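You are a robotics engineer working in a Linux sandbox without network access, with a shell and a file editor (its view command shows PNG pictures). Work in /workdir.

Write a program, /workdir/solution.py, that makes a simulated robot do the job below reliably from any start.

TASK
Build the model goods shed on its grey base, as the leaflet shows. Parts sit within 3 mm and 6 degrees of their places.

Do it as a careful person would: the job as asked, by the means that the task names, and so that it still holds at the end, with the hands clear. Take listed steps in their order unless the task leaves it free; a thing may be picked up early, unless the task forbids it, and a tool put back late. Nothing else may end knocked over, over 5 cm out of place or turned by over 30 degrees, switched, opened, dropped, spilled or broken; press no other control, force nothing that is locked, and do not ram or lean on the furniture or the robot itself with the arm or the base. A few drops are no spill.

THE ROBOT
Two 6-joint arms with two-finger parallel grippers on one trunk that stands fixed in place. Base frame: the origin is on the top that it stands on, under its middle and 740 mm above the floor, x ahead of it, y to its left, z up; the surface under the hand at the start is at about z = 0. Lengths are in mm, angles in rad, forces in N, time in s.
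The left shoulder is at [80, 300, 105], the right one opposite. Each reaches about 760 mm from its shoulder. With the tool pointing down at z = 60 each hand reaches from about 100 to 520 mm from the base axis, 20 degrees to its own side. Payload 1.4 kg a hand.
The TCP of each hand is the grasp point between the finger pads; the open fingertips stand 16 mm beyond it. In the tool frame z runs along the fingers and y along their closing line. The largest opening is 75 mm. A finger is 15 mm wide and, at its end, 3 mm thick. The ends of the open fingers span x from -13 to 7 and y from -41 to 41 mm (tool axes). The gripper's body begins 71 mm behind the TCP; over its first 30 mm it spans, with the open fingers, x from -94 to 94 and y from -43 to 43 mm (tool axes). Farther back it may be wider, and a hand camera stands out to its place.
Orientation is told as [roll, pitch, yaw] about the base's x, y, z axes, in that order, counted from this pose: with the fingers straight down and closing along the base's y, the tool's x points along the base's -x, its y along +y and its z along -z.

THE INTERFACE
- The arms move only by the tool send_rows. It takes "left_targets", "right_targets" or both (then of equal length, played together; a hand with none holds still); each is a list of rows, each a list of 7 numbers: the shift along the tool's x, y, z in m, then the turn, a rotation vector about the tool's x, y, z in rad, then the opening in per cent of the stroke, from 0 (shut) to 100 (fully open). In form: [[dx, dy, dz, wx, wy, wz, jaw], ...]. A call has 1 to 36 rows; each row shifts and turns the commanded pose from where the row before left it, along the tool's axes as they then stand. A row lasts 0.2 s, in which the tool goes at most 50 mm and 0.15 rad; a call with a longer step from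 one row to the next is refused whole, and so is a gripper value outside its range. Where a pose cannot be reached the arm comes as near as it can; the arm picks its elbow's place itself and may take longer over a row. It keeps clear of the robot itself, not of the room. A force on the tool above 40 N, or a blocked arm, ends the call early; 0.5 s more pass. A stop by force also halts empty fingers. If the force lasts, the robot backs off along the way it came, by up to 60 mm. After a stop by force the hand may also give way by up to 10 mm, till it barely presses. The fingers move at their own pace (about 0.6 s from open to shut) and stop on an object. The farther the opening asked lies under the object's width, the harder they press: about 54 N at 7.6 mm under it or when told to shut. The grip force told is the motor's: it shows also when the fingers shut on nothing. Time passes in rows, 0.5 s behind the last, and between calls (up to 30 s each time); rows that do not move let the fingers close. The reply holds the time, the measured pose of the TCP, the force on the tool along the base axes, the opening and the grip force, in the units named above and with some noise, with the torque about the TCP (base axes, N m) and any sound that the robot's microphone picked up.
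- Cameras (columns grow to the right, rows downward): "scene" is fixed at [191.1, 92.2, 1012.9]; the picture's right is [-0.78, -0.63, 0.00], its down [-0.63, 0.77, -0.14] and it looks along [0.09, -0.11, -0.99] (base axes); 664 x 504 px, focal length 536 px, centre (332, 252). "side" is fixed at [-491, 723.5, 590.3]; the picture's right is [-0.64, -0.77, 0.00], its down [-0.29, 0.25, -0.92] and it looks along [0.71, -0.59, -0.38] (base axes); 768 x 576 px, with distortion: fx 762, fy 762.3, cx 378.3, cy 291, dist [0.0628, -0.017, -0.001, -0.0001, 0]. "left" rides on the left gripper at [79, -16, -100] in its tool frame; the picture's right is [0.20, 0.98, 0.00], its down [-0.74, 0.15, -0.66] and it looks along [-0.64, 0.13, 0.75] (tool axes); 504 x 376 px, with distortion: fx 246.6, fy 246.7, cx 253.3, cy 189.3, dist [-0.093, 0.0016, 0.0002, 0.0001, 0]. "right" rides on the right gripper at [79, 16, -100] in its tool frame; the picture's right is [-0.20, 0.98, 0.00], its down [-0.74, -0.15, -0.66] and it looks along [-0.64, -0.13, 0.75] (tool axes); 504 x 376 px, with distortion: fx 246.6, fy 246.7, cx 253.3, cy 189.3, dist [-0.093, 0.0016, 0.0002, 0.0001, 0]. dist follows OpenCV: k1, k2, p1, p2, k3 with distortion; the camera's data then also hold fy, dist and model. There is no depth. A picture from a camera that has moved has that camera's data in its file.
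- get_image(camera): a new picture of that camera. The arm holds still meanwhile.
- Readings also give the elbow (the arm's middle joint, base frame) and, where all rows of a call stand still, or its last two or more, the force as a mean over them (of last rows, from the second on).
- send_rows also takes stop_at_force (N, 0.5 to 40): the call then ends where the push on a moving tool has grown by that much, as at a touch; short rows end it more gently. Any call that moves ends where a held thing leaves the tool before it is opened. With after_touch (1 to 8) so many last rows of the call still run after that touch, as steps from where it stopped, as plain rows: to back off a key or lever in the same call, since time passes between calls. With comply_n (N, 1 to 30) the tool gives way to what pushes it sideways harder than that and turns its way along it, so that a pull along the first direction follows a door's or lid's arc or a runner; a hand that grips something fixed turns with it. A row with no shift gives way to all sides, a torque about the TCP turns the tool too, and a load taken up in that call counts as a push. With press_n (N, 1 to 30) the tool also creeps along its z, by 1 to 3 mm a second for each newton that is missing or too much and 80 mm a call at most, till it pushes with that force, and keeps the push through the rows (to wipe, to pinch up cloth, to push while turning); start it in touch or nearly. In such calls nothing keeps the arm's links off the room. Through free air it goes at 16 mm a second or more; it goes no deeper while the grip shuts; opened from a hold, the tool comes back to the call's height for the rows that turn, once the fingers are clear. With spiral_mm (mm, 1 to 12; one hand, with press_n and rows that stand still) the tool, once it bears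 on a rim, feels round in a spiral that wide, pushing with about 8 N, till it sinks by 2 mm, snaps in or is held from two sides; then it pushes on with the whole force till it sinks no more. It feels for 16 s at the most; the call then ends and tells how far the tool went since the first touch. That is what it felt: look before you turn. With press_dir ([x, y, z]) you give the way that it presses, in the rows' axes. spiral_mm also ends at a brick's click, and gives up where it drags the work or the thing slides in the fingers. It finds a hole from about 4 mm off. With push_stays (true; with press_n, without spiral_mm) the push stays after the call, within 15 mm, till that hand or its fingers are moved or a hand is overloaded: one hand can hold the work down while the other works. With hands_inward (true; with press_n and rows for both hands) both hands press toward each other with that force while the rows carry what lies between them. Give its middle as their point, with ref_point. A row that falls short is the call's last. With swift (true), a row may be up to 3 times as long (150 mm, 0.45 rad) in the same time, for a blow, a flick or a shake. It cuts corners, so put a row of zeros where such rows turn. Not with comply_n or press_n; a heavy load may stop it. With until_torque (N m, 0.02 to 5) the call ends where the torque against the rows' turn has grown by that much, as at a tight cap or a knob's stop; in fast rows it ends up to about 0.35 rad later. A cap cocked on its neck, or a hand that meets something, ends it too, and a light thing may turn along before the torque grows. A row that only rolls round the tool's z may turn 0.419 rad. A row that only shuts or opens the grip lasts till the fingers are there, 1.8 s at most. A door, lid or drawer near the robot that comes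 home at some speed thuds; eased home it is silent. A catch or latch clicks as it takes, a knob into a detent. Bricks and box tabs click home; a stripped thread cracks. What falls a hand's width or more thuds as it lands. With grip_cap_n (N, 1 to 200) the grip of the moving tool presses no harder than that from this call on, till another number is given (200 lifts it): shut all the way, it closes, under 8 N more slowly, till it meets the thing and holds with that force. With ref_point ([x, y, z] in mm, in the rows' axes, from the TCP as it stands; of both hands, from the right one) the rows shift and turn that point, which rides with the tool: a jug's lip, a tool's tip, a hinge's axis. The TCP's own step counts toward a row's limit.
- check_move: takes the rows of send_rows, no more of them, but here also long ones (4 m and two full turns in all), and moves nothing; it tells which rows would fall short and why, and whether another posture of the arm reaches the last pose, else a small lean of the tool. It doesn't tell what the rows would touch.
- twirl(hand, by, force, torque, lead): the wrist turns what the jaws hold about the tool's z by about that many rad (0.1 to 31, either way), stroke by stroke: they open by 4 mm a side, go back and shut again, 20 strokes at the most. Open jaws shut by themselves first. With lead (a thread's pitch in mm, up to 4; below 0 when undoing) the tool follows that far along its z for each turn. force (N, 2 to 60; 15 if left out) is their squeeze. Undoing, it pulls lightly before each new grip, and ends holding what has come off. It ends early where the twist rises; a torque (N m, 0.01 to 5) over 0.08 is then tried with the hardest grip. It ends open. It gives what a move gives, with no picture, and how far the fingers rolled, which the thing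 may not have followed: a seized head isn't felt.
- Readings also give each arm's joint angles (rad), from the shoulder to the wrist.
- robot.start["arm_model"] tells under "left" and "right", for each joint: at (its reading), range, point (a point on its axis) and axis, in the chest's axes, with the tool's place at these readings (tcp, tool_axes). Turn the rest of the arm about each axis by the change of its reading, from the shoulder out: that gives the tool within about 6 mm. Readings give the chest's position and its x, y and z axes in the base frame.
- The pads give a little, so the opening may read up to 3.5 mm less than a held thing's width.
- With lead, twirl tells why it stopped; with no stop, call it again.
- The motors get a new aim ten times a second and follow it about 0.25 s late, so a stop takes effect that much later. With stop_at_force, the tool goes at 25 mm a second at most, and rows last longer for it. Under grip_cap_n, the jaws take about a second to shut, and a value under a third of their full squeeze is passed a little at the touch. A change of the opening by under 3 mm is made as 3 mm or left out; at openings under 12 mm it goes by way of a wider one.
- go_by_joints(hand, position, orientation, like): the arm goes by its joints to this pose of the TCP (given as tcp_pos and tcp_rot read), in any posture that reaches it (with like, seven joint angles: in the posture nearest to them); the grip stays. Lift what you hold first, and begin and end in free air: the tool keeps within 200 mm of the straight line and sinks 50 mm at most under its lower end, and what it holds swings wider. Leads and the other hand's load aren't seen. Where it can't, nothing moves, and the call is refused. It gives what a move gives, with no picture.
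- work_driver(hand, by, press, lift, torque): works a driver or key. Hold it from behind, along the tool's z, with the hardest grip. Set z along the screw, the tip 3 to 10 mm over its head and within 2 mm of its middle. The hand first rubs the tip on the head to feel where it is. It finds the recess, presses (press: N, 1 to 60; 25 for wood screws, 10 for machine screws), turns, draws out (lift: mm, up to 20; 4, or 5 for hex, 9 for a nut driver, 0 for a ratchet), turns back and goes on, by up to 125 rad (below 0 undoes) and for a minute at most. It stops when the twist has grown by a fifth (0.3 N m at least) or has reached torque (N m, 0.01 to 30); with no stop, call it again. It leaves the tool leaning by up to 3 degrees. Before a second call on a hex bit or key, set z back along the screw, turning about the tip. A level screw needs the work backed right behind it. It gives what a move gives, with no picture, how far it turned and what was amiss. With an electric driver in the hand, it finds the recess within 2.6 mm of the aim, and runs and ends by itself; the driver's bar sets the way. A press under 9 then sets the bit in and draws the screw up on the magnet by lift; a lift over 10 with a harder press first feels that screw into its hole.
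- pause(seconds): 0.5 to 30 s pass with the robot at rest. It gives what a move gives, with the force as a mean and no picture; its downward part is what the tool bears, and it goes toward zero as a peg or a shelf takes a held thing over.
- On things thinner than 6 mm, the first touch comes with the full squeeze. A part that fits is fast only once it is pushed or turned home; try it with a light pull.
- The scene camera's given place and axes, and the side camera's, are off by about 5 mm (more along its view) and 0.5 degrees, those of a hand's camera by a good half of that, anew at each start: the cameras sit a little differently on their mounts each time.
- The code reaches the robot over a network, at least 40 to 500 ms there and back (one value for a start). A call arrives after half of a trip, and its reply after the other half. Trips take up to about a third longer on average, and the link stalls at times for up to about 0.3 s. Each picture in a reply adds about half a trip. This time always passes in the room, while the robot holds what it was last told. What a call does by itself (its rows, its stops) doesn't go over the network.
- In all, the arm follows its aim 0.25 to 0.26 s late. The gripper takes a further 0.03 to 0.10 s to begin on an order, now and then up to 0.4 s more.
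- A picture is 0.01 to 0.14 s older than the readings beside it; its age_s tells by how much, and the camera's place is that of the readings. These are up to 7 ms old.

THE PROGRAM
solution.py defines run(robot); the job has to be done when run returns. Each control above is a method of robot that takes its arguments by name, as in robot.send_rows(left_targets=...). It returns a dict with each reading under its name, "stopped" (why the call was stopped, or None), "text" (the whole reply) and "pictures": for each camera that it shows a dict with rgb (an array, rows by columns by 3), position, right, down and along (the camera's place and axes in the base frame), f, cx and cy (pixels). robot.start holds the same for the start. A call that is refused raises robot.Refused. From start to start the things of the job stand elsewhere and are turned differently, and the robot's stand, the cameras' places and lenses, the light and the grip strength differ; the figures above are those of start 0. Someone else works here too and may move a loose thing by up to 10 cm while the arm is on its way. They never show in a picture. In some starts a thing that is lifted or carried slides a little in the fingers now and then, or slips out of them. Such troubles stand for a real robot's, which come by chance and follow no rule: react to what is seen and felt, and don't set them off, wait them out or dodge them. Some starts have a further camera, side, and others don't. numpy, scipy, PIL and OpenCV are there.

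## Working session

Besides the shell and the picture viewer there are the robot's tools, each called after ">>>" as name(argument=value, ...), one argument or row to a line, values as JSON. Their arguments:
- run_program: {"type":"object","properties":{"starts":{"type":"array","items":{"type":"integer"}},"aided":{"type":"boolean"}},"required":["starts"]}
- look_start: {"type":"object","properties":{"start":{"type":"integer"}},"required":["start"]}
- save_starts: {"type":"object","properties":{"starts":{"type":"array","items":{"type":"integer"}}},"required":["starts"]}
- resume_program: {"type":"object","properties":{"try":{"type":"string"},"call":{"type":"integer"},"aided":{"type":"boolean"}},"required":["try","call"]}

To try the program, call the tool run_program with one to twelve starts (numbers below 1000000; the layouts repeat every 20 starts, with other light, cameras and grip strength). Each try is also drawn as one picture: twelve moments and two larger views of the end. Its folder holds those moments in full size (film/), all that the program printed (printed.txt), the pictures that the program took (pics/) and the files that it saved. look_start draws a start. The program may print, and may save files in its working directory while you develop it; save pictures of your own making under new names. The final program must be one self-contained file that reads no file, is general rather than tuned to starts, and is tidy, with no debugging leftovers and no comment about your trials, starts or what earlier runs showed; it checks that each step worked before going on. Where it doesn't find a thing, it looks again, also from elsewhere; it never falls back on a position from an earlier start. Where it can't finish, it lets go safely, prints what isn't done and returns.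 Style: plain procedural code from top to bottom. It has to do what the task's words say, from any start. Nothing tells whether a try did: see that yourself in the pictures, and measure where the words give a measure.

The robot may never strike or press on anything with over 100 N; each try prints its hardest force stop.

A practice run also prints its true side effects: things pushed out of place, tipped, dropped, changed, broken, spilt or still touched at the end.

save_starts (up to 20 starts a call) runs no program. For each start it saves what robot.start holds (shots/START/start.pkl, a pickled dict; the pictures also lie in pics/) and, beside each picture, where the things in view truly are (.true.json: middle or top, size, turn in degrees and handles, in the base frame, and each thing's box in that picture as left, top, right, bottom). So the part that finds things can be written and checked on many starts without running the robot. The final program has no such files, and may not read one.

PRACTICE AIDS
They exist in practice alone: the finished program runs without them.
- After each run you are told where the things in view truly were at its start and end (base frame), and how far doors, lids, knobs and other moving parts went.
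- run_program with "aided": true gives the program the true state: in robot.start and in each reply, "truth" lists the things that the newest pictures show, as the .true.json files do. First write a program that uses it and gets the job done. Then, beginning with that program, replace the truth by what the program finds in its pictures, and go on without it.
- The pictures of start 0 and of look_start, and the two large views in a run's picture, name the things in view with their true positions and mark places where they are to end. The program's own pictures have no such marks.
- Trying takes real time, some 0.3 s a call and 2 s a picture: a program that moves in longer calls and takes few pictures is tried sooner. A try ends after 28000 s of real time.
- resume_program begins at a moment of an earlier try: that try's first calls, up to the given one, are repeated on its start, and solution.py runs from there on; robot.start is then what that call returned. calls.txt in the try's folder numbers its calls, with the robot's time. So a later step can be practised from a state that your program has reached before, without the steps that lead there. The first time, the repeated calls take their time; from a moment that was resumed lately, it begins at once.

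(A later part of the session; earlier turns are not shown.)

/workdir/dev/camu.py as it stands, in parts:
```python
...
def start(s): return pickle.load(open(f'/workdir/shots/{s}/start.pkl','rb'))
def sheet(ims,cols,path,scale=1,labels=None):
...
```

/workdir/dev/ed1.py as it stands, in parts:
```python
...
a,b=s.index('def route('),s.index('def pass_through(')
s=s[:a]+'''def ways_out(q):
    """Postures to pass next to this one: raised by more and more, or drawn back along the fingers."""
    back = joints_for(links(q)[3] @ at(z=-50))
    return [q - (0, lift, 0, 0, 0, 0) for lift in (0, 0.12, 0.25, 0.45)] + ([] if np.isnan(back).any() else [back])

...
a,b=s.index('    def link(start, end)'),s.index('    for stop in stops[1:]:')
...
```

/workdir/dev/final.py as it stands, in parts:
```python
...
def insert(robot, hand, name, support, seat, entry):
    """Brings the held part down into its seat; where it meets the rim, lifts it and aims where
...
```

View /workdir/runs/063_start8002/film.png

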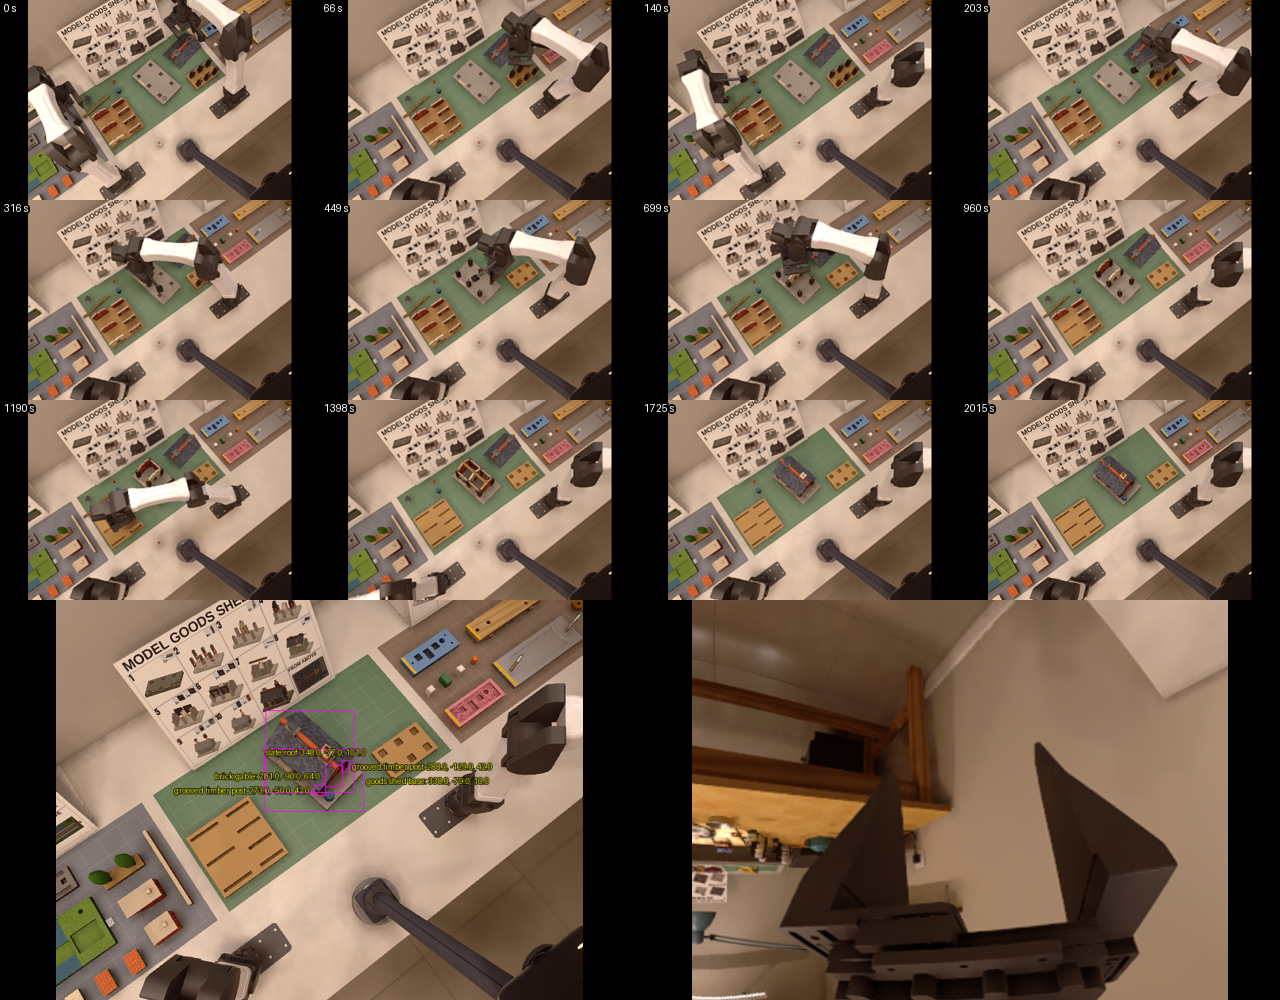

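```bash
cd /workdir; awk '{$1="";$2="";print}' runs/063_start8002/calls.txt | sort | uniq -c; for d in runs/063_*; do echo "$d pics $(ls $d/pics/*.png | wc -l) scene: $(ls $d/pics | grep 'scene.png' | cut -d_ -f1 | tr '\n' ' ')"; done
cat > dev/ends.py <<'E'
"""python ends.py RUN out start... : the last two hand pictures of each try"""
import sys,glob,cv2,numpy as np
sys.path.insert(0,'/workdir/dev')
from camu import sheet
ims=[];lab=[]
for s in sys.argv[3:]:
    fs=[f for f in sorted(glob.glob(f'/workdir/runs/{int(sys.argv[1]):03d}_start{s}/pics/*.png')) if 'left' in f or 'right' in f]
    for f in fs[-2:]:
        im=cv2.imread(f)[...,::-1];ims.append((255*(im[:280,62:442]/255)**0.75).astype(np.uint8));lab.append(s)
sheet(ims,4,f'/workdir/v/{sys.argv[2]}.png',1,lab)
E
python dev/ends.py 63 a 8000 8001 8002 8003 8004 8005; python dev/ends.py 63 b 8006 8007 8008 8009 8010 8011
```

```text
    209   s get_image
    131   s go_by_joints
    474   s send_rows
runs/063_start8000 pics 189 scene: 000 011 
runs/063_start8001 pics 178 scene: 000 011 
runs/063_start8002 pics 213 scene: 000 011 
runs/063_start8003 pics 177 scene: 000 011 
runs/063_start8004 pics 180 scene: 000 011 438 444 514 520 
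runs/063_start8005 pics 183 scene: 000 011 449 454 
runs/063_start8006 pics 191 scene: 000 011 
runs/063_start8007 pics 198 scene: 000 011 
runs/063_start8008 pics 201 scene: 000 011 076 082 
runs/063_start8009 pics 193 scene: 000 011 
runs/063_start8010 pics 197 scene: 000 011 062 068 
runs/063_start8011 pics 181 scene: 000 011 659 664 
```

View /workdir/v/a.png

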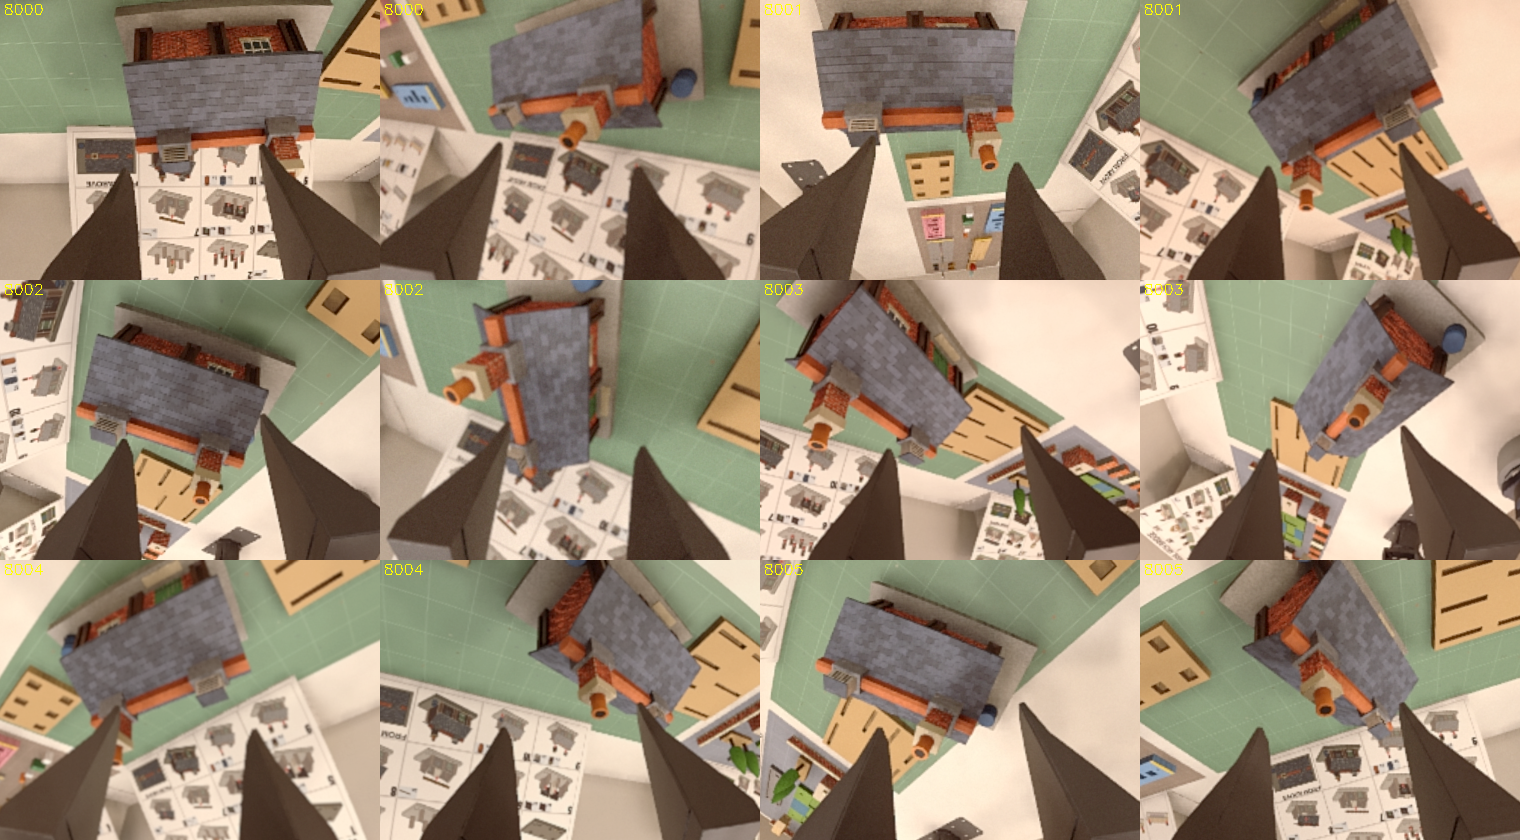

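View /workdir/v/b.png

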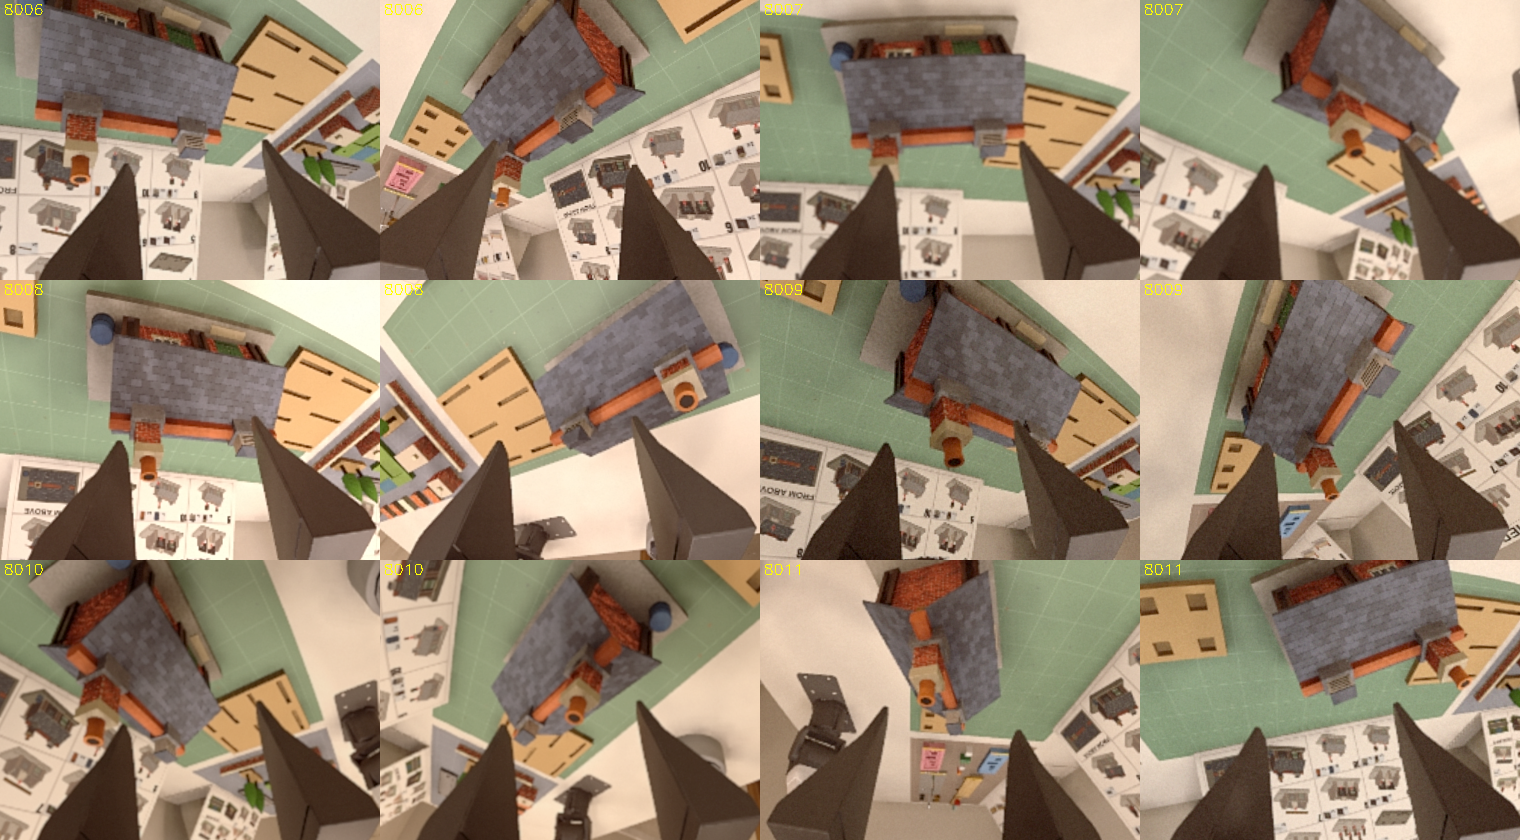

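```bash
cd /workdir; cat > dev/around.py <<'E'
"""python around.py RUN out start:call ... : the two pictures before a search, its scene picture and the next hand picture"""
import sys,glob,os,cv2,numpy as np
sys.path.insert(0,'/workdir/dev')
from camu import sheet
ims=[];lab=[]
for it in sys.argv[3:]:
    s,c=it.split(':');fs=glob.glob(f'/workdir/runs/{int(sys.argv[1]):03d}_start{s}/pics/*.png')
    num=lambda f:int(os.path.basename(f).split('_')[0]);fs.sort(key=num)
    before=[f for f in fs if num(f)<int(c)][-2:];after=[f for f in fs if num(f)>int(c)][:2]
    for f in before+after:
        im=cv2.imread(f)[...,::-1]
        im=cv2.resize(im[40:400,90:570],(380,285)) if 'scene' in f else cv2.resize(im,(380,285))
        ims.append((255*(im/255)**0.75).astype(np.uint8));lab.append(f'{s} {num(f)}')
sheet(ims,4,f'/workdir/v/{sys.argv[2]}.png',1,lab)
E
python dev/around.py 63 a 8004:438 8004:514 8005:449; python dev/around.py 63 b 8008:76 8010:62 8011:659
```

```text
(no output)
```

View /workdir/v/a.png

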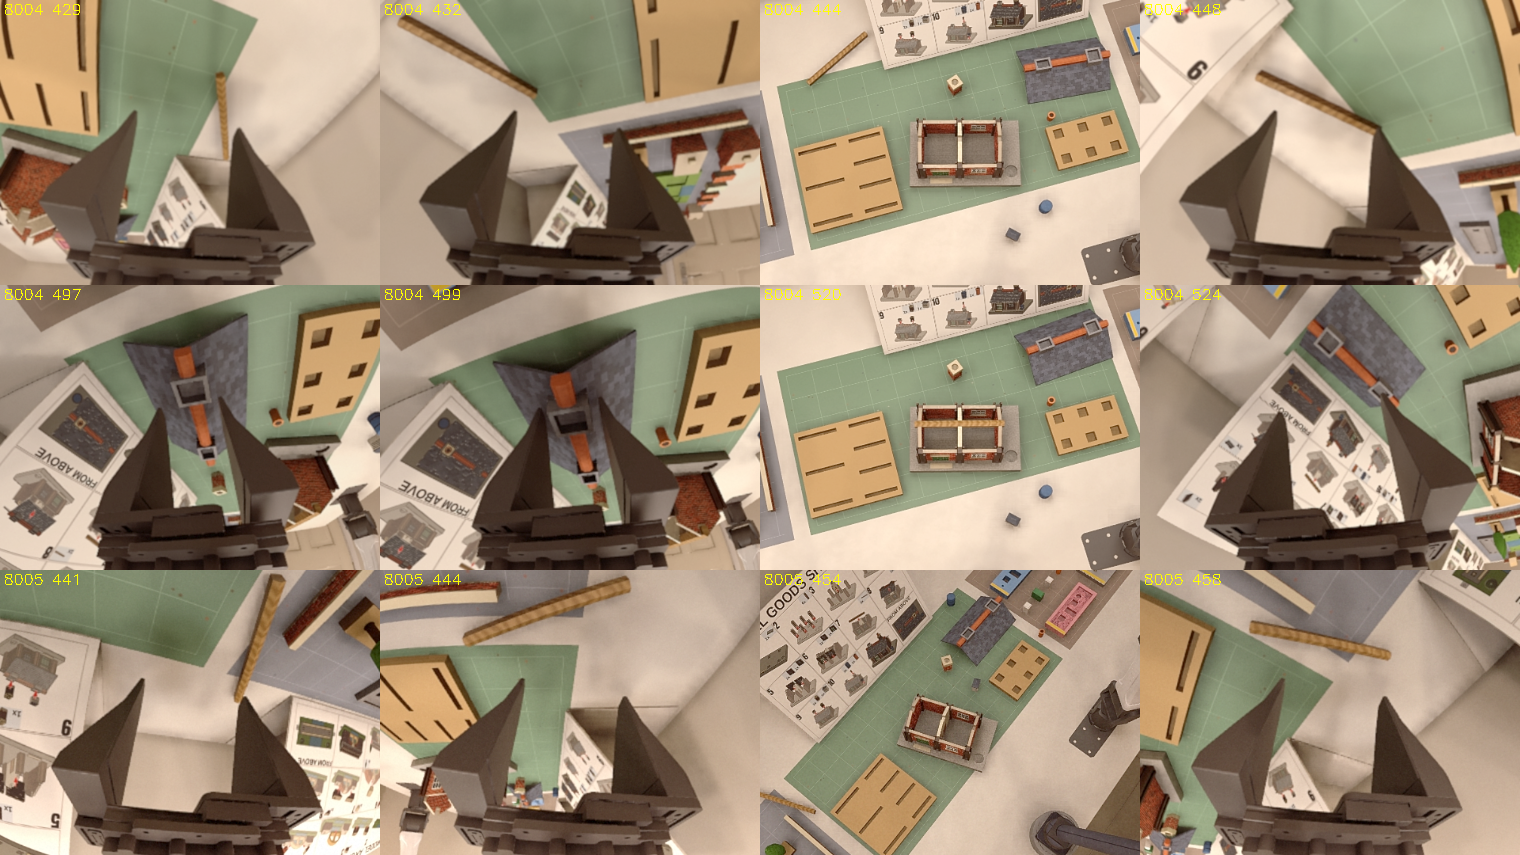

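View /workdir/v/b.png

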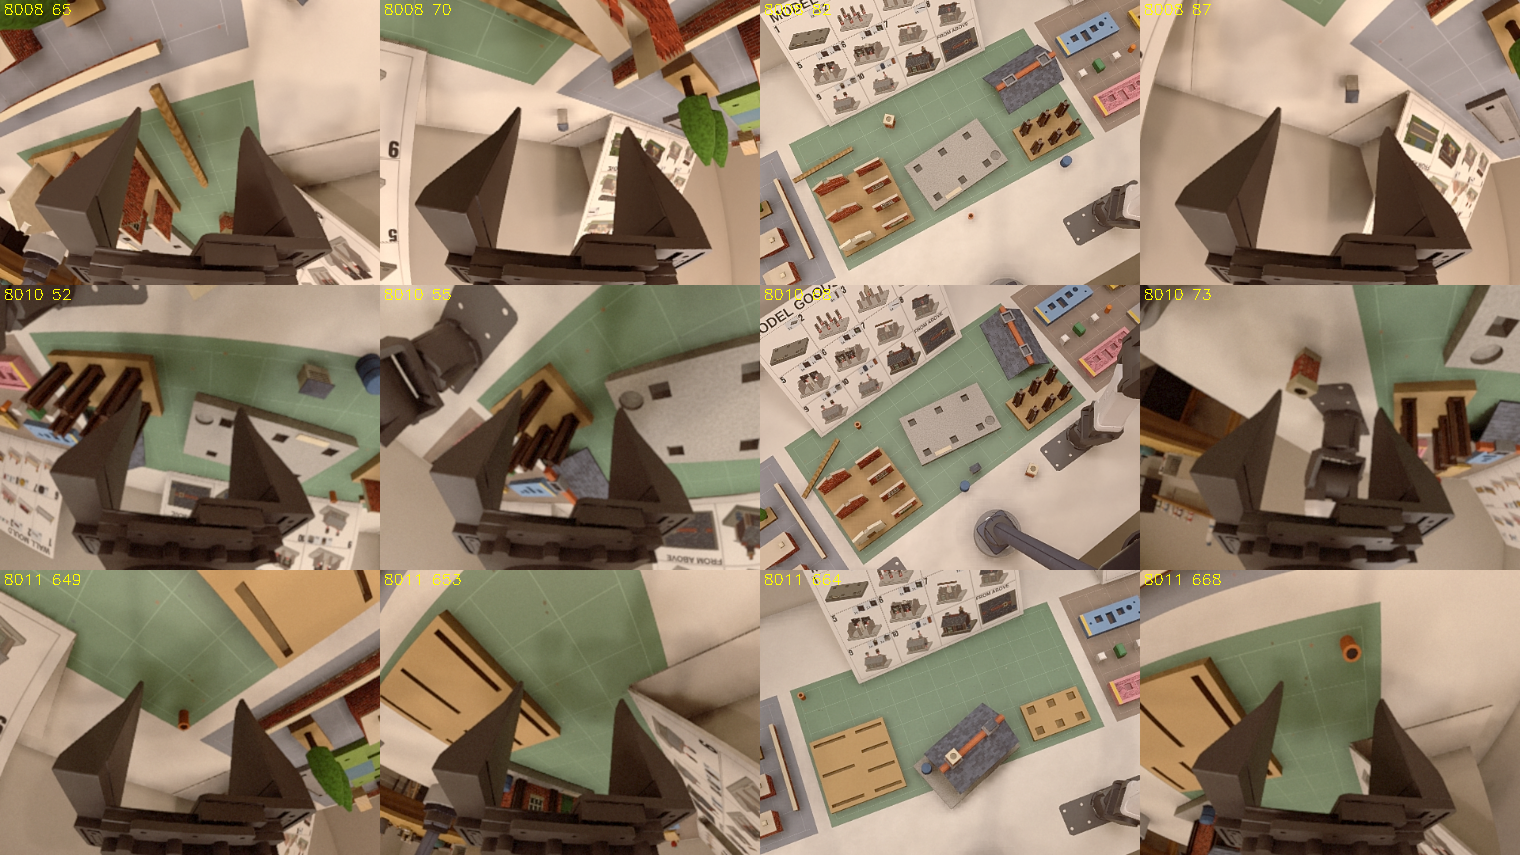

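>>> run_program(
  starts=[8012,8013,8014,8015,8016,8017,8018,8019],
)

```text
start 8012: the program ran to its end; ended at 1500 s after 573 calls; force stops 0; side effects: none; picture: runs/064_start8012/film.png
truly, at the start (base frame, mm): goods shed base middle [118.0, -569.0, 10.0], turned -118.0 degrees; grooved timber post middle [260.0, -527.0, 41.0], turned -90.0 degrees; grooved timber post middle [260.0, -575.0, 41.0], turned -90.0 degrees; grooved timber post middle [260.0, -623.0, 41.0], turned -90.0 degrees; grooved timber post middle [310.0, -527.0, 41.0], turned -90.0 degrees; grooved timber post middle [310.0, -575.0, 41.0], turned -90.0 degrees; grooved timber post middle [310.0, -623.0, 41.0], turned -90.0 degrees; door panel middle [261.0, -173.0, 35.0], turned -90.0 degrees; window panel middle [307.0, -173.0, 35.0], turned -90.0 degrees; window panel middle [353.0, -173.0, 35.0], turned -90.0 degrees; plain brick panel middle [399.0, -173.0, 35.0], turned -90.0 degrees; plastered partition middle [261.0, -83.0, 50.0], turned -90.0 degrees; brick gable middle [330.0, -83.0, 50.0], turned -90.0 degrees; brick gable middle [400.0, -83.0, 50.0], turned -90.0 degrees; ridge beam middle [475.0, -60.0, 8.0], turned -127.0 degrees; slate roof middle [358.0, -372.0, 26.0], turned 37.0 degrees
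truly, at the end (base frame, mm): goods shed base middle [118.0, -569.0, 10.0], turned -118.0 degrees; grooved timber post middle [158.0, -579.0, 42.0], turned 152.0 degrees; grooved timber post middle [55.0, -601.0, 42.0], turned 152.0 degrees; grooved timber post middle [126.0, -639.0, 42.0], turned -117.0 degrees; grooved timber post middle [120.0, -481.0, 42.0], turned 152.0 degrees; grooved timber post middle [190.0, -519.0, 42.0], turned 152.0 degrees; grooved timber post middle [88.0, -541.0, 42.0], turned -118.0 degrees; door panel middle [104.0, -511.0, 49.0], turned 62.0 degrees; window panel middle [142.0, -609.0, 49.0], turned 62.0 degrees; window panel middle [72.0, -571.0, 49.0], turned 62.0 degrees; plain brick panel middle [174.0, -549.0, 49.0], turned 62.0 degrees; plastered partition middle [123.0, -560.0, 64.0], turned 152.0 degrees; brick gable middle [155.0, -500.0, 64.0], turned 152.0 degrees; brick gable middle [91.0, -620.0, 64.0], turned 152.0 degrees; ridge beam middle [123.0, -561.0, 106.0], turned 62.0 degrees; slate roof middle [123.0, -560.0, 101.0], turned -118.0 degrees
The shed is built.

start 8013: the program ran to its end; ended at 1791 s after 628 calls; force stops 0; side effects: none; picture: runs/064_start8013/film.png
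truly, at the start (base frame, mm): goods shed base middle [270.0, -10.0, 10.0], turned -88.0 degrees; grooved timber post middle [210.0, -177.0, 41.0], turned -90.0 degrees; grooved timber post middle [210.0, -225.0, 41.0], turned -90.0 degrees; grooved timber post middle [210.0, -273.0, 41.0], turned -90.0 degrees; grooved timber post middle [260.0, -177.0, 41.0], turned -90.0 degrees; grooved timber post middle [260.0, -225.0, 41.0], turned -90.0 degrees; grooved timber post middle [260.0, -273.0, 41.0], turned -90.0 degrees; door panel middle [211.0, 177.0, 35.0], turned -90.0 degrees; window panel middle [257.0, 177.0, 35.0], turned -90.0 degrees; window panel middle [303.0, 177.0, 35.0], turned -90.0 degrees; plain brick panel middle [349.0, 177.0, 35.0], turned -90.0 degrees; plastered partition middle [211.0, 267.0, 50.0], turned -90.0 degrees; brick gable middle [280.0, 267.0, 50.0], turned -90.0 degrees; brick gable middle [350.0, 267.0, 50.0], turned -90.0 degrees; ridge beam middle [427.0, 160.0, 8.0], turned -125.0 degrees; slate roof middle [416.0, -203.0, 26.0], turned -87.0 degrees
truly, at the end (base frame, mm): goods shed base middle [270.0, -10.0, 10.0], turned -88.0 degrees; grooved timber post middle [309.0, 1.0, 42.0], turned 2.0 degrees; grooved timber post middle [232.0, -69.0, 42.0], turned 2.0 degrees; grooved timber post middle [312.0, -67.0, 42.0], turned 92.0 degrees; grooved timber post middle [227.0, 67.0, 42.0], turned 2.0 degrees; grooved timber post middle [307.0, 69.0, 42.0], turned -88.0 degrees; grooved timber post middle [230.0, -1.0, 42.0], turned 92.0 degrees; door panel middle [228.0, 33.0, 49.0], turned -88.0 degrees; window panel middle [310.0, -33.0, 49.0], turned -88.0 degrees; window panel middle [231.0, -35.0, 49.0], turned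 -88.0 degrees; plain brick panel middle [308.0, 36.0, 49.0], turned -88.0 degrees; plastered partition middle [270.0, 0.0, 64.0], turned 2.0 degrees; brick gable middle [267.0, 68.0, 64.0], turned -178.0 degrees; brick gable middle [272.0, -68.0, 64.0], turned -178.0 degrees; ridge beam middle [270.0, 1.0, 106.0], turned -88.0 degrees; slate roof middle [270.0, 0.0, 101.0], turned -88.0 degrees
The shed is built.

start 8014: the program ran to its end; ended at 1735 s after 711 calls; force stops 0; side effects: none; picture: runs/064_start8014/film.png
truly, at the start (base frame, mm): goods shed base middle [334.0, -56.0, 10.0], turned -105.0 degrees; grooved timber post middle [210.0, -227.0, 41.0], turned -90.0 degrees; grooved timber post middle [210.0, -275.0, 41.0], turned -90.0 degrees; grooved timber post middle [210.0, -323.0, 41.0], turned -90.0 degrees; grooved timber post middle [260.0, -227.0, 41.0], turned -90.0 degrees; grooved timber post middle [260.0, -275.0, 41.0], turned -90.0 degrees; grooved timber post middle [260.0, -323.0, 41.0], turned -90.0 degrees; door panel middle [211.0, 127.0, 35.0], turned -90.0 degrees; window panel middle [257.0, 127.0, 35.0], turned -90.0 degrees; window panel middle [303.0, 127.0, 35.0], turned -90.0 degrees; plain brick panel middle [349.0, 127.0, 35.0], turned -90.0 degrees; plastered partition middle [211.0, 217.0, 50.0], turned -90.0 degrees; brick gable middle [280.0, 217.0, 50.0], turned -90.0 degrees; brick gable middle [350.0, 217.0, 50.0], turned -90.0 degrees; ridge beam middle [400.0, 159.0, 8.0], turned 77.0 degrees; slate roof middle [409.0, -312.0, 26.0], turned -91.0 degrees
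truly, at the end (base frame, mm): goods shed base middle [334.0, -56.0, 10.0], turned -105.0 degrees; grooved timber post middle [375.0, -57.0, 42.0], turned -16.0 degrees; grooved timber post middle [281.0, -102.0, 42.0], turned -105.0 degrees; grooved timber post middle [358.0, -122.0, 42.0], turned 75.0 degrees; grooved timber post middle [316.0, 30.0, 42.0], turned -105.0 degrees; grooved timber post middle [393.0, 9.0, 42.0], turned -105.0 degrees; grooved timber post middle [298.0, -36.0, 42.0], turned -15.0 degrees; door panel middle [307.0, -3.0, 49.0], turned -106.0 degrees; window panel middle [366.0, -89.0, 49.0], turned -105.0 degrees; window panel middle [289.0, -69.0, 49.0], turned -105.0 degrees; plain brick panel middle [384.0, -23.0, 49.0], turned -105.0 degrees; plastered partition middle [337.0, -47.0, 64.0], turned -15.0 degrees; brick gable middle [354.0, 20.0, 64.0], turned -15.0 degrees; brick gable middle [319.0, -112.0, 64.0], turned 165.0 degrees; ridge beam middle [337.0, -47.0, 106.0], turned 75.0 degrees; slate roof middle [337.0, -46.0, 101.0], turned -105.0 degrees
The shed is built.

start 8015: the program ran to its end; ended at 1654 s after 669 calls; force stops 0; side effects: none; picture: runs/064_start8015/film.png
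truly, at the start (base frame, mm): goods shed base middle [382.0, -14.0, 10.0], turned -92.0 degrees; grooved timber post middle [260.0, -177.0, 41.0], turned -90.0 degrees; grooved timber post middle [260.0, -225.0, 41.0], turned -90.0 degrees; grooved timber post middle [260.0, -273.0, 41.0], turned -90.0 degrees; grooved timber post middle [310.0, -177.0, 41.0], turned -90.0 degrees; grooved timber post middle [310.0, -225.0, 41.0], turned -90.0 degrees; grooved timber post middle [310.0, -273.0, 41.0], turned -90.0 degrees; door panel middle [261.0, 177.0, 35.0], turned -90.0 degrees; window panel middle [307.0, 177.0, 35.0], turned -90.0 degrees; window panel middle [353.0, 177.0, 35.0], turned -90.0 degrees; plain brick panel middle [399.0, 177.0, 35.0], turned -90.0 degrees; plastered partition middle [261.0, 267.0, 50.0], turned -90.0 degrees; brick gable middle [330.0, 267.0, 50.0], turned -90.0 degrees; brick gable middle [400.0, 267.0, 50.0], turned -90.0 degrees; ridge beam middle [442.0, 188.0, 8.0], turned -85.0 degrees; slate roof middle [433.0, -231.0, 26.0], turned 108.0 degrees
truly, at the end (base frame, mm): goods shed base middle [382.0, -14.0, 10.0], turned -92.0 degrees; grooved timber post middle [423.0, -5.0, 42.0], turned 178.0 degrees; grooved timber post middle [340.0, -70.0, 42.0], turned -2.0 degrees; grooved timber post middle [420.0, -73.0, 42.0], turned 178.0 degrees; grooved timber post middle [345.0, 66.0, 42.0], turned -2.0 degrees; grooved timber post middle [425.0, 63.0, 42.0], turned -2.0 degrees; grooved timber post middle [342.0, -2.0, 42.0], turned -92.0 degrees; window panel middle [421.0, -39.0, 49.0], turned -92.0 degrees; window panel middle [341.0, -36.0, 49.0], turned -92.0 degrees; plain brick panel middle [424.0, 30.0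, 49.0], turned -92.0 degrees; plastered partition middle [382.0, -4.0, 64.0], turned -2.0 degrees; brick gable middle [384.0, 64.0, 64.0], turned 178.0 degrees; brick gable middle [380.0, -72.0, 64.0], turned 178.0 degrees; ridge beam middle [382.0, -4.0, 106.0], turned -92.0 degrees; slate roof middle [382.0, -4.0, 101.0], turned -92.0 degrees; brick chimney middle [380.0, -53.0, 139.0], turned 178.0 degrees
The shed is built.

start 8016: the program ran to its end; ended at 1753 s after 678 calls; force stops 0; side effects: none; picture: runs/064_start8016/film.png
truly, at the start (base frame, mm): goods shed base middle [321.0, 19.0, 10.0], turned 3.0 degrees; grooved timber post middle [210.0, -127.0, 41.0], turned -90.0 degrees; grooved timber post middle [210.0, -175.0, 41.0], turned -90.0 degrees; grooved timber post middle [210.0, -223.0, 41.0], turned -90.0 degrees; grooved timber post middle [260.0, -127.0, 41.0], turned -90.0 degrees; grooved timber post middle [260.0, -175.0, 41.0], turned -90.0 degrees; grooved timber post middle [260.0, -223.0, 41.0], turned -90.0 degrees; door panel middle [211.0, 227.0, 35.0], turned -90.0 degrees; window panel middle [257.0, 227.0, 35.0], turned -90.0 degrees; window panel middle [303.0, 227.0, 35.0], turned -90.0 degrees; plain brick panel middle [349.0, 227.0, 35.0], turned -90.0 degrees; plastered partition middle [211.0, 317.0, 50.0], turned -90.0 degrees; brick gable middle [280.0, 317.0, 50.0], turned -90.0 degrees; brick gable middle [350.0, 317.0, 50.0], turned -90.0 degrees; ridge beam middle [431.0, 215.0, 8.0], turned -90.0 degrees; slate roof middle [397.0, -170.0, 26.0], turned -103.0 degrees
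truly, at the end (base frame, mm): goods shed base middle [321.0, 19.0, 10.0], turned 3.0 degrees; grooved timber post middle [309.0, 59.0, 42.0], turned -88.0 degrees; grooved timber post middle [381.0, -18.0, 42.0], turned -178.0 degrees; grooved timber post middle [377.0, 62.0, 42.0], turned -87.0 degrees; grooved timber post middle [245.0, -24.0, 42.0], turned 3.0 degrees; grooved timber post middle [241.0, 56.0, 42.0], turned -87.0 degrees; grooved timber post middle [312.0, -21.0, 42.0], turned 93.0 degrees; door panel middle [278.0, -22.0, 49.0], turned 2.0 degrees; window panel middle [343.0, 60.0, 49.0], turned 3.0 degrees; window panel middle [346.0, -20.0, 49.0], turned 3.0 degrees; plain brick panel middle [274.0, 57.0, 49.0], turned 3.0 degrees; plastered partition middle [311.0, 19.0, 64.0], turned 92.0 degrees; brick gable middle [243.0, 16.0, 64.0], turned -87.0 degrees; brick gable middle [379.0, 22.0, 64.0], turned 93.0 degrees; ridge beam middle [312.0, 19.0, 106.0], turned 3.0 degrees; slate roof middle [312.0, 19.0, 101.0], turned 2.0 degrees
The shed is built.

start 8017: the program ran to its end; ended at 2153 s after 810 calls; force stops 0; side effects: none; picture: runs/064_start8017/film.png
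truly, at the start (base frame, mm): goods shed base middle [332.0, -43.0, 10.0], turned -87.0 degrees; grooved timber post middle [260.0, -227.0, 41.0], turned -90.0 degrees; grooved timber post middle [260.0, -275.0, 41.0], turned -90.0 degrees; grooved timber post middle [260.0, -323.0, 41.0], turned -90.0 degrees; grooved timber post middle [310.0, -227.0, 41.0], turned -90.0 degrees; grooved timber post middle [310.0, -275.0, 41.0], turned -90.0 degrees; grooved timber post middle [310.0, -323.0, 41.0], turned -90.0 degrees; door panel middle [261.0, 127.0, 35.0], turned -90.0 degrees; window panel middle [307.0, 127.0, 35.0], turned -90.0 degrees; window panel middle [353.0, 127.0, 35.0], turned -90.0 degrees; plain brick panel middle [399.0, 127.0, 35.0], turned -90.0 degrees; plastered partition middle [261.0, 217.0, 50.0], turned -90.0 degrees; brick gable middle [330.0, 217.0, 50.0], turned -90.0 degrees; brick gable middle [400.0, 217.0, 50.0], turned -90.0 degrees; ridge beam middle [468.0, 227.0, 8.0], turned 90.0 degrees; slate roof middle [427.0, -279.0, 26.0], turned -84.0 degrees
truly, at the end (base frame, mm): goods shed base middle [332.0, -43.0, 10.0], turned -87.0 degrees; grooved timber post middle [371.0, -31.0, 42.0], turned 93.0 degrees; grooved timber post middle [295.0, -104.0, 42.0], turned -87.0 degrees; grooved timber post middle [375.0, -99.0, 42.0], turned -86.0 degrees; grooved timber post middle [287.0, 32.0, 42.0], turned -177.0 degrees; grooved timber post middle [367.0, 37.0, 42.0], turned -177.0 degrees; grooved timber post middle [291.0, -36.0, 42.0], turned 3.0 degrees; door panel middle [289.0, -1.0, 49.0], turned -87.0 degrees; window panel middle [373.0, -66.0, 49.0], turned -87.0 degrees; window panel middle [293.0, -70.0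, 49.0], turned -87.0 degrees; plain brick panel middle [369.0, 4.0, 49.0], turned -87.0 degrees; plastered partition middle [331.0, -33.0, 64.0], turned 3.0 degrees; brick gable middle [328.0, 35.0, 64.0], turned -177.0 degrees; brick gable middle [334.0, -101.0, 64.0], turned 3.0 degrees; ridge beam middle [331.0, -33.0, 106.0], turned -87.0 degrees; slate roof middle [331.0, -33.0, 101.0], turned -87.0 degrees
The shed is built.

start 8018: the program ran to its end; ended at 1742 s after 687 calls; force stops 0; side effects: none; picture: runs/064_start8018/film.png
truly, at the start (base frame, mm): goods shed base middle [341.0, -64.0, 10.0], turned 94.0 degrees; grooved timber post middle [260.0, -227.0, 41.0], turned -90.0 degrees; grooved timber post middle [260.0, -275.0, 41.0], turned -90.0 degrees; grooved timber post middle [260.0, -323.0, 41.0], turned -90.0 degrees; grooved timber post middle [310.0, -227.0, 41.0], turned -90.0 degrees; grooved timber post middle [310.0, -275.0, 41.0], turned -90.0 degrees; grooved timber post middle [310.0, -323.0, 41.0], turned -90.0 degrees; door panel middle [261.0, 127.0, 35.0], turned -90.0 degrees; window panel middle [307.0, 127.0, 35.0], turned -90.0 degrees; window panel middle [353.0, 127.0, 35.0], turned -90.0 degrees; plain brick panel middle [399.0, 127.0, 35.0], turned -90.0 degrees; plastered partition middle [261.0, 217.0, 50.0], turned -90.0 degrees; brick gable middle [330.0, 217.0, 50.0], turned -90.0 degrees; brick gable middle [400.0, 217.0, 50.0], turned -90.0 degrees; ridge beam middle [172.0, 119.0, 8.0], turned -76.0 degrees; slate roof middle [423.0, -284.0, 26.0], turned 7.0 degrees
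truly, at the end (base frame, mm): goods shed base middle [341.0, -64.0, 10.0], turned 94.0 degrees; grooved timber post middle [302.0, -78.0, 42.0], turned -86.0 degrees; grooved timber post middle [377.0, -3.0, 42.0], turned -176.0 degrees; grooved timber post middle [297.0, -10.0, 42.0], turned 4.0 degrees; grooved timber post middle [387.0, -139.0, 42.0], turned -176.0 degrees; grooved timber post middle [307.0, -145.0, 42.0], turned 94.0 degrees; grooved timber post middle [382.0, -71.0, 42.0], turned 96.0 degrees; door panel middle [385.0, -106.0, 49.0], turned -86.0 degrees; window panel middle [300.0, -44.0, 49.0], turned -86.0 degrees; window panel middle [379.0, -37.0, 49.0], turned -85.0 degrees; plain brick panel middle [305.0, -112.0, 49.0], turned -86.0 degrees; plastered partition middle [342.0, -75.0, 64.0], turned 4.0 degrees; brick gable middle [347.0, -143.0, 64.0], turned 4.0 degrees; brick gable middle [336.0, -7.0, 64.0], turned 5.0 degrees; ridge beam middle [342.0, -75.0, 106.0], turned -86.0 degrees; slate roof middle [342.0, -75.0, 101.0], turned 94.0 degrees
The shed is built.

start 8019: the program ran to its end; ended at 1600 s after 628 calls; force stops 0; side effects: none; picture: runs/064_start8019/film.png
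truly, at the start (base frame, mm): goods shed base middle [332.0, -52.0, 10.0], turned -92.0 degrees; grooved timber post middle [260.0, -227.0, 41.0], turned -90.0 degrees; grooved timber post middle [260.0, -275.0, 41.0], turned -90.0 degrees; grooved timber post middle [260.0, -323.0, 41.0], turned -90.0 degrees; grooved timber post middle [310.0, -227.0, 41.0], turned -90.0 degrees; grooved timber post middle [310.0, -275.0, 41.0], turned -90.0 degrees; grooved timber post middle [310.0, -323.0, 41.0], turned -90.0 degrees; door panel middle [261.0, 127.0, 35.0], turned -90.0 degrees; window panel middle [307.0, 127.0, 35.0], turned -90.0 degrees; window panel middle [353.0, 127.0, 35.0], turned -90.0 degrees; plain brick panel middle [399.0, 127.0, 35.0], turned -90.0 degrees; plastered partition middle [261.0, 217.0, 50.0], turned -90.0 degrees; brick gable middle [330.0, 217.0, 50.0], turned -90.0 degrees; brick gable middle [400.0, 217.0, 50.0], turned -90.0 degrees; ridge beam middle [203.0, 225.0, 8.0], turned -115.0 degrees; slate roof middle [418.0, -274.0, 26.0], turned -75.0 degrees
truly, at the end (base frame, mm): goods shed base middle [344.0, -23.0, 10.0], turned -91.0 degrees; grooved timber post middle [384.0, -14.0, 42.0], turned 178.0 degrees; grooved timber post middle [302.0, -80.0, 42.0], turned -1.0 degrees; grooved timber post middle [382.0, -82.0, 42.0], turned -1.0 degrees; grooved timber post middle [306.0, 56.0, 42.0], turned -91.0 degrees; grooved timber post middle [386.0, 54.0, 42.0], turned -92.0 degrees; grooved timber post middle [304.0, -12.0, 42.0], turned 89.0 degrees; door panel middle [305.0, 23.0, 49.0], turned -92.0 degrees; window panel middle [383.0, -48.0, 49.0], turned -91.0 degrees; window panel middle [303.0, -46.0,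 49.0], turned -92.0 degrees; plain brick panel middle [385.0, 21.0, 49.0], turned -92.0 degrees; plastered partition middle [344.0, -13.0, 64.0], turned -1.0 degrees; brick gable middle [346.0, 55.0, 64.0], turned 178.0 degrees; brick gable middle [343.0, -81.0, 64.0], turned 179.0 degrees; ridge beam middle [344.0, -13.0, 106.0], turned 89.0 degrees; slate roof middle [344.0, -12.0, 101.0], turned -91.0 degrees
The shed is built.
```

```bash
cd /workdir; cmp solution.py dev/final_063.py && echo "final file in place"; for d in runs/064_*; do echo "$d scene: $(ls $d/pics | grep 'scene.png' | cut -d_ -f1 | tr '\n' ' ')"; done
cat > dev/ends2.py <<'E'
"""python ends2.py out dirs... : the last hand picture of each try"""
import sys,glob,cv2,numpy as np
sys.path.insert(0,'/workdir/dev')
from camu import sheet
ims=[];lab=[]
for d in sys.argv[2:]:
    fs=[f for f in sorted(glob.glob(d+'/pics/*.png')) if 'left' in f or 'right' in f]
    for f in fs[-2:]:
        im=cv2.imread(f)[...,::-1];ims.append((255*(im[:250,62:442]/255)**0.75).astype(np.uint8));lab.append(d[-4:])
sheet(ims,4,f'/workdir/v/{sys.argv[1]}.png',1,lab)
E
python dev/ends2.py a runs/064_*
python - <<'E'
import sys,glob,cv2,numpy as np
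sys.path.insert(0,'/workdir/dev')
from camu import sheet
ims=[];lab=[]
for d in sorted(glob.glob('/workdir/runs/06[34]_*')):
    im=cv2.imread(sorted(glob.glob(d+'/film/*.png'))[-1])[...,::-1]
    f=cv2.GaussianBlur(((im[...,2].astype(int)-im[...,0]>-22)&(im.max(2)<125)&(im.max(2)>55)&(abs(im[...,1].astype(int)-im[...,0])<22)).astype(np.float32),(0,0),14)
    h,w=f.shape;m=np.zeros_like(f);m[h//5:h*3//4,w//4:w*3//4]=1
    ims.append((255*(cv2.resize(im[h//8:h*7//8,w//8:w*7//8],(300,228),interpolation=cv2.INTER_AREA)/255)**0.75).astype(np.uint8));lab.append(d[-4:])
sheet(ims,5,'/workdir/v/b.png',1,lab)
E
```

```text
final file in place
runs/064_start8012 scene: 000 011 
runs/064_start8013 scene: 000 011 
runs/064_start8014 scene: 000 011 
runs/064_start8015 scene: 000 011 466 472 
runs/064_start8016 scene: 000 011 
runs/064_start8017 scene: 000 011 059 065 
runs/064_start8018 scene: 000 011 
runs/064_start8019 scene: 000 011 
```

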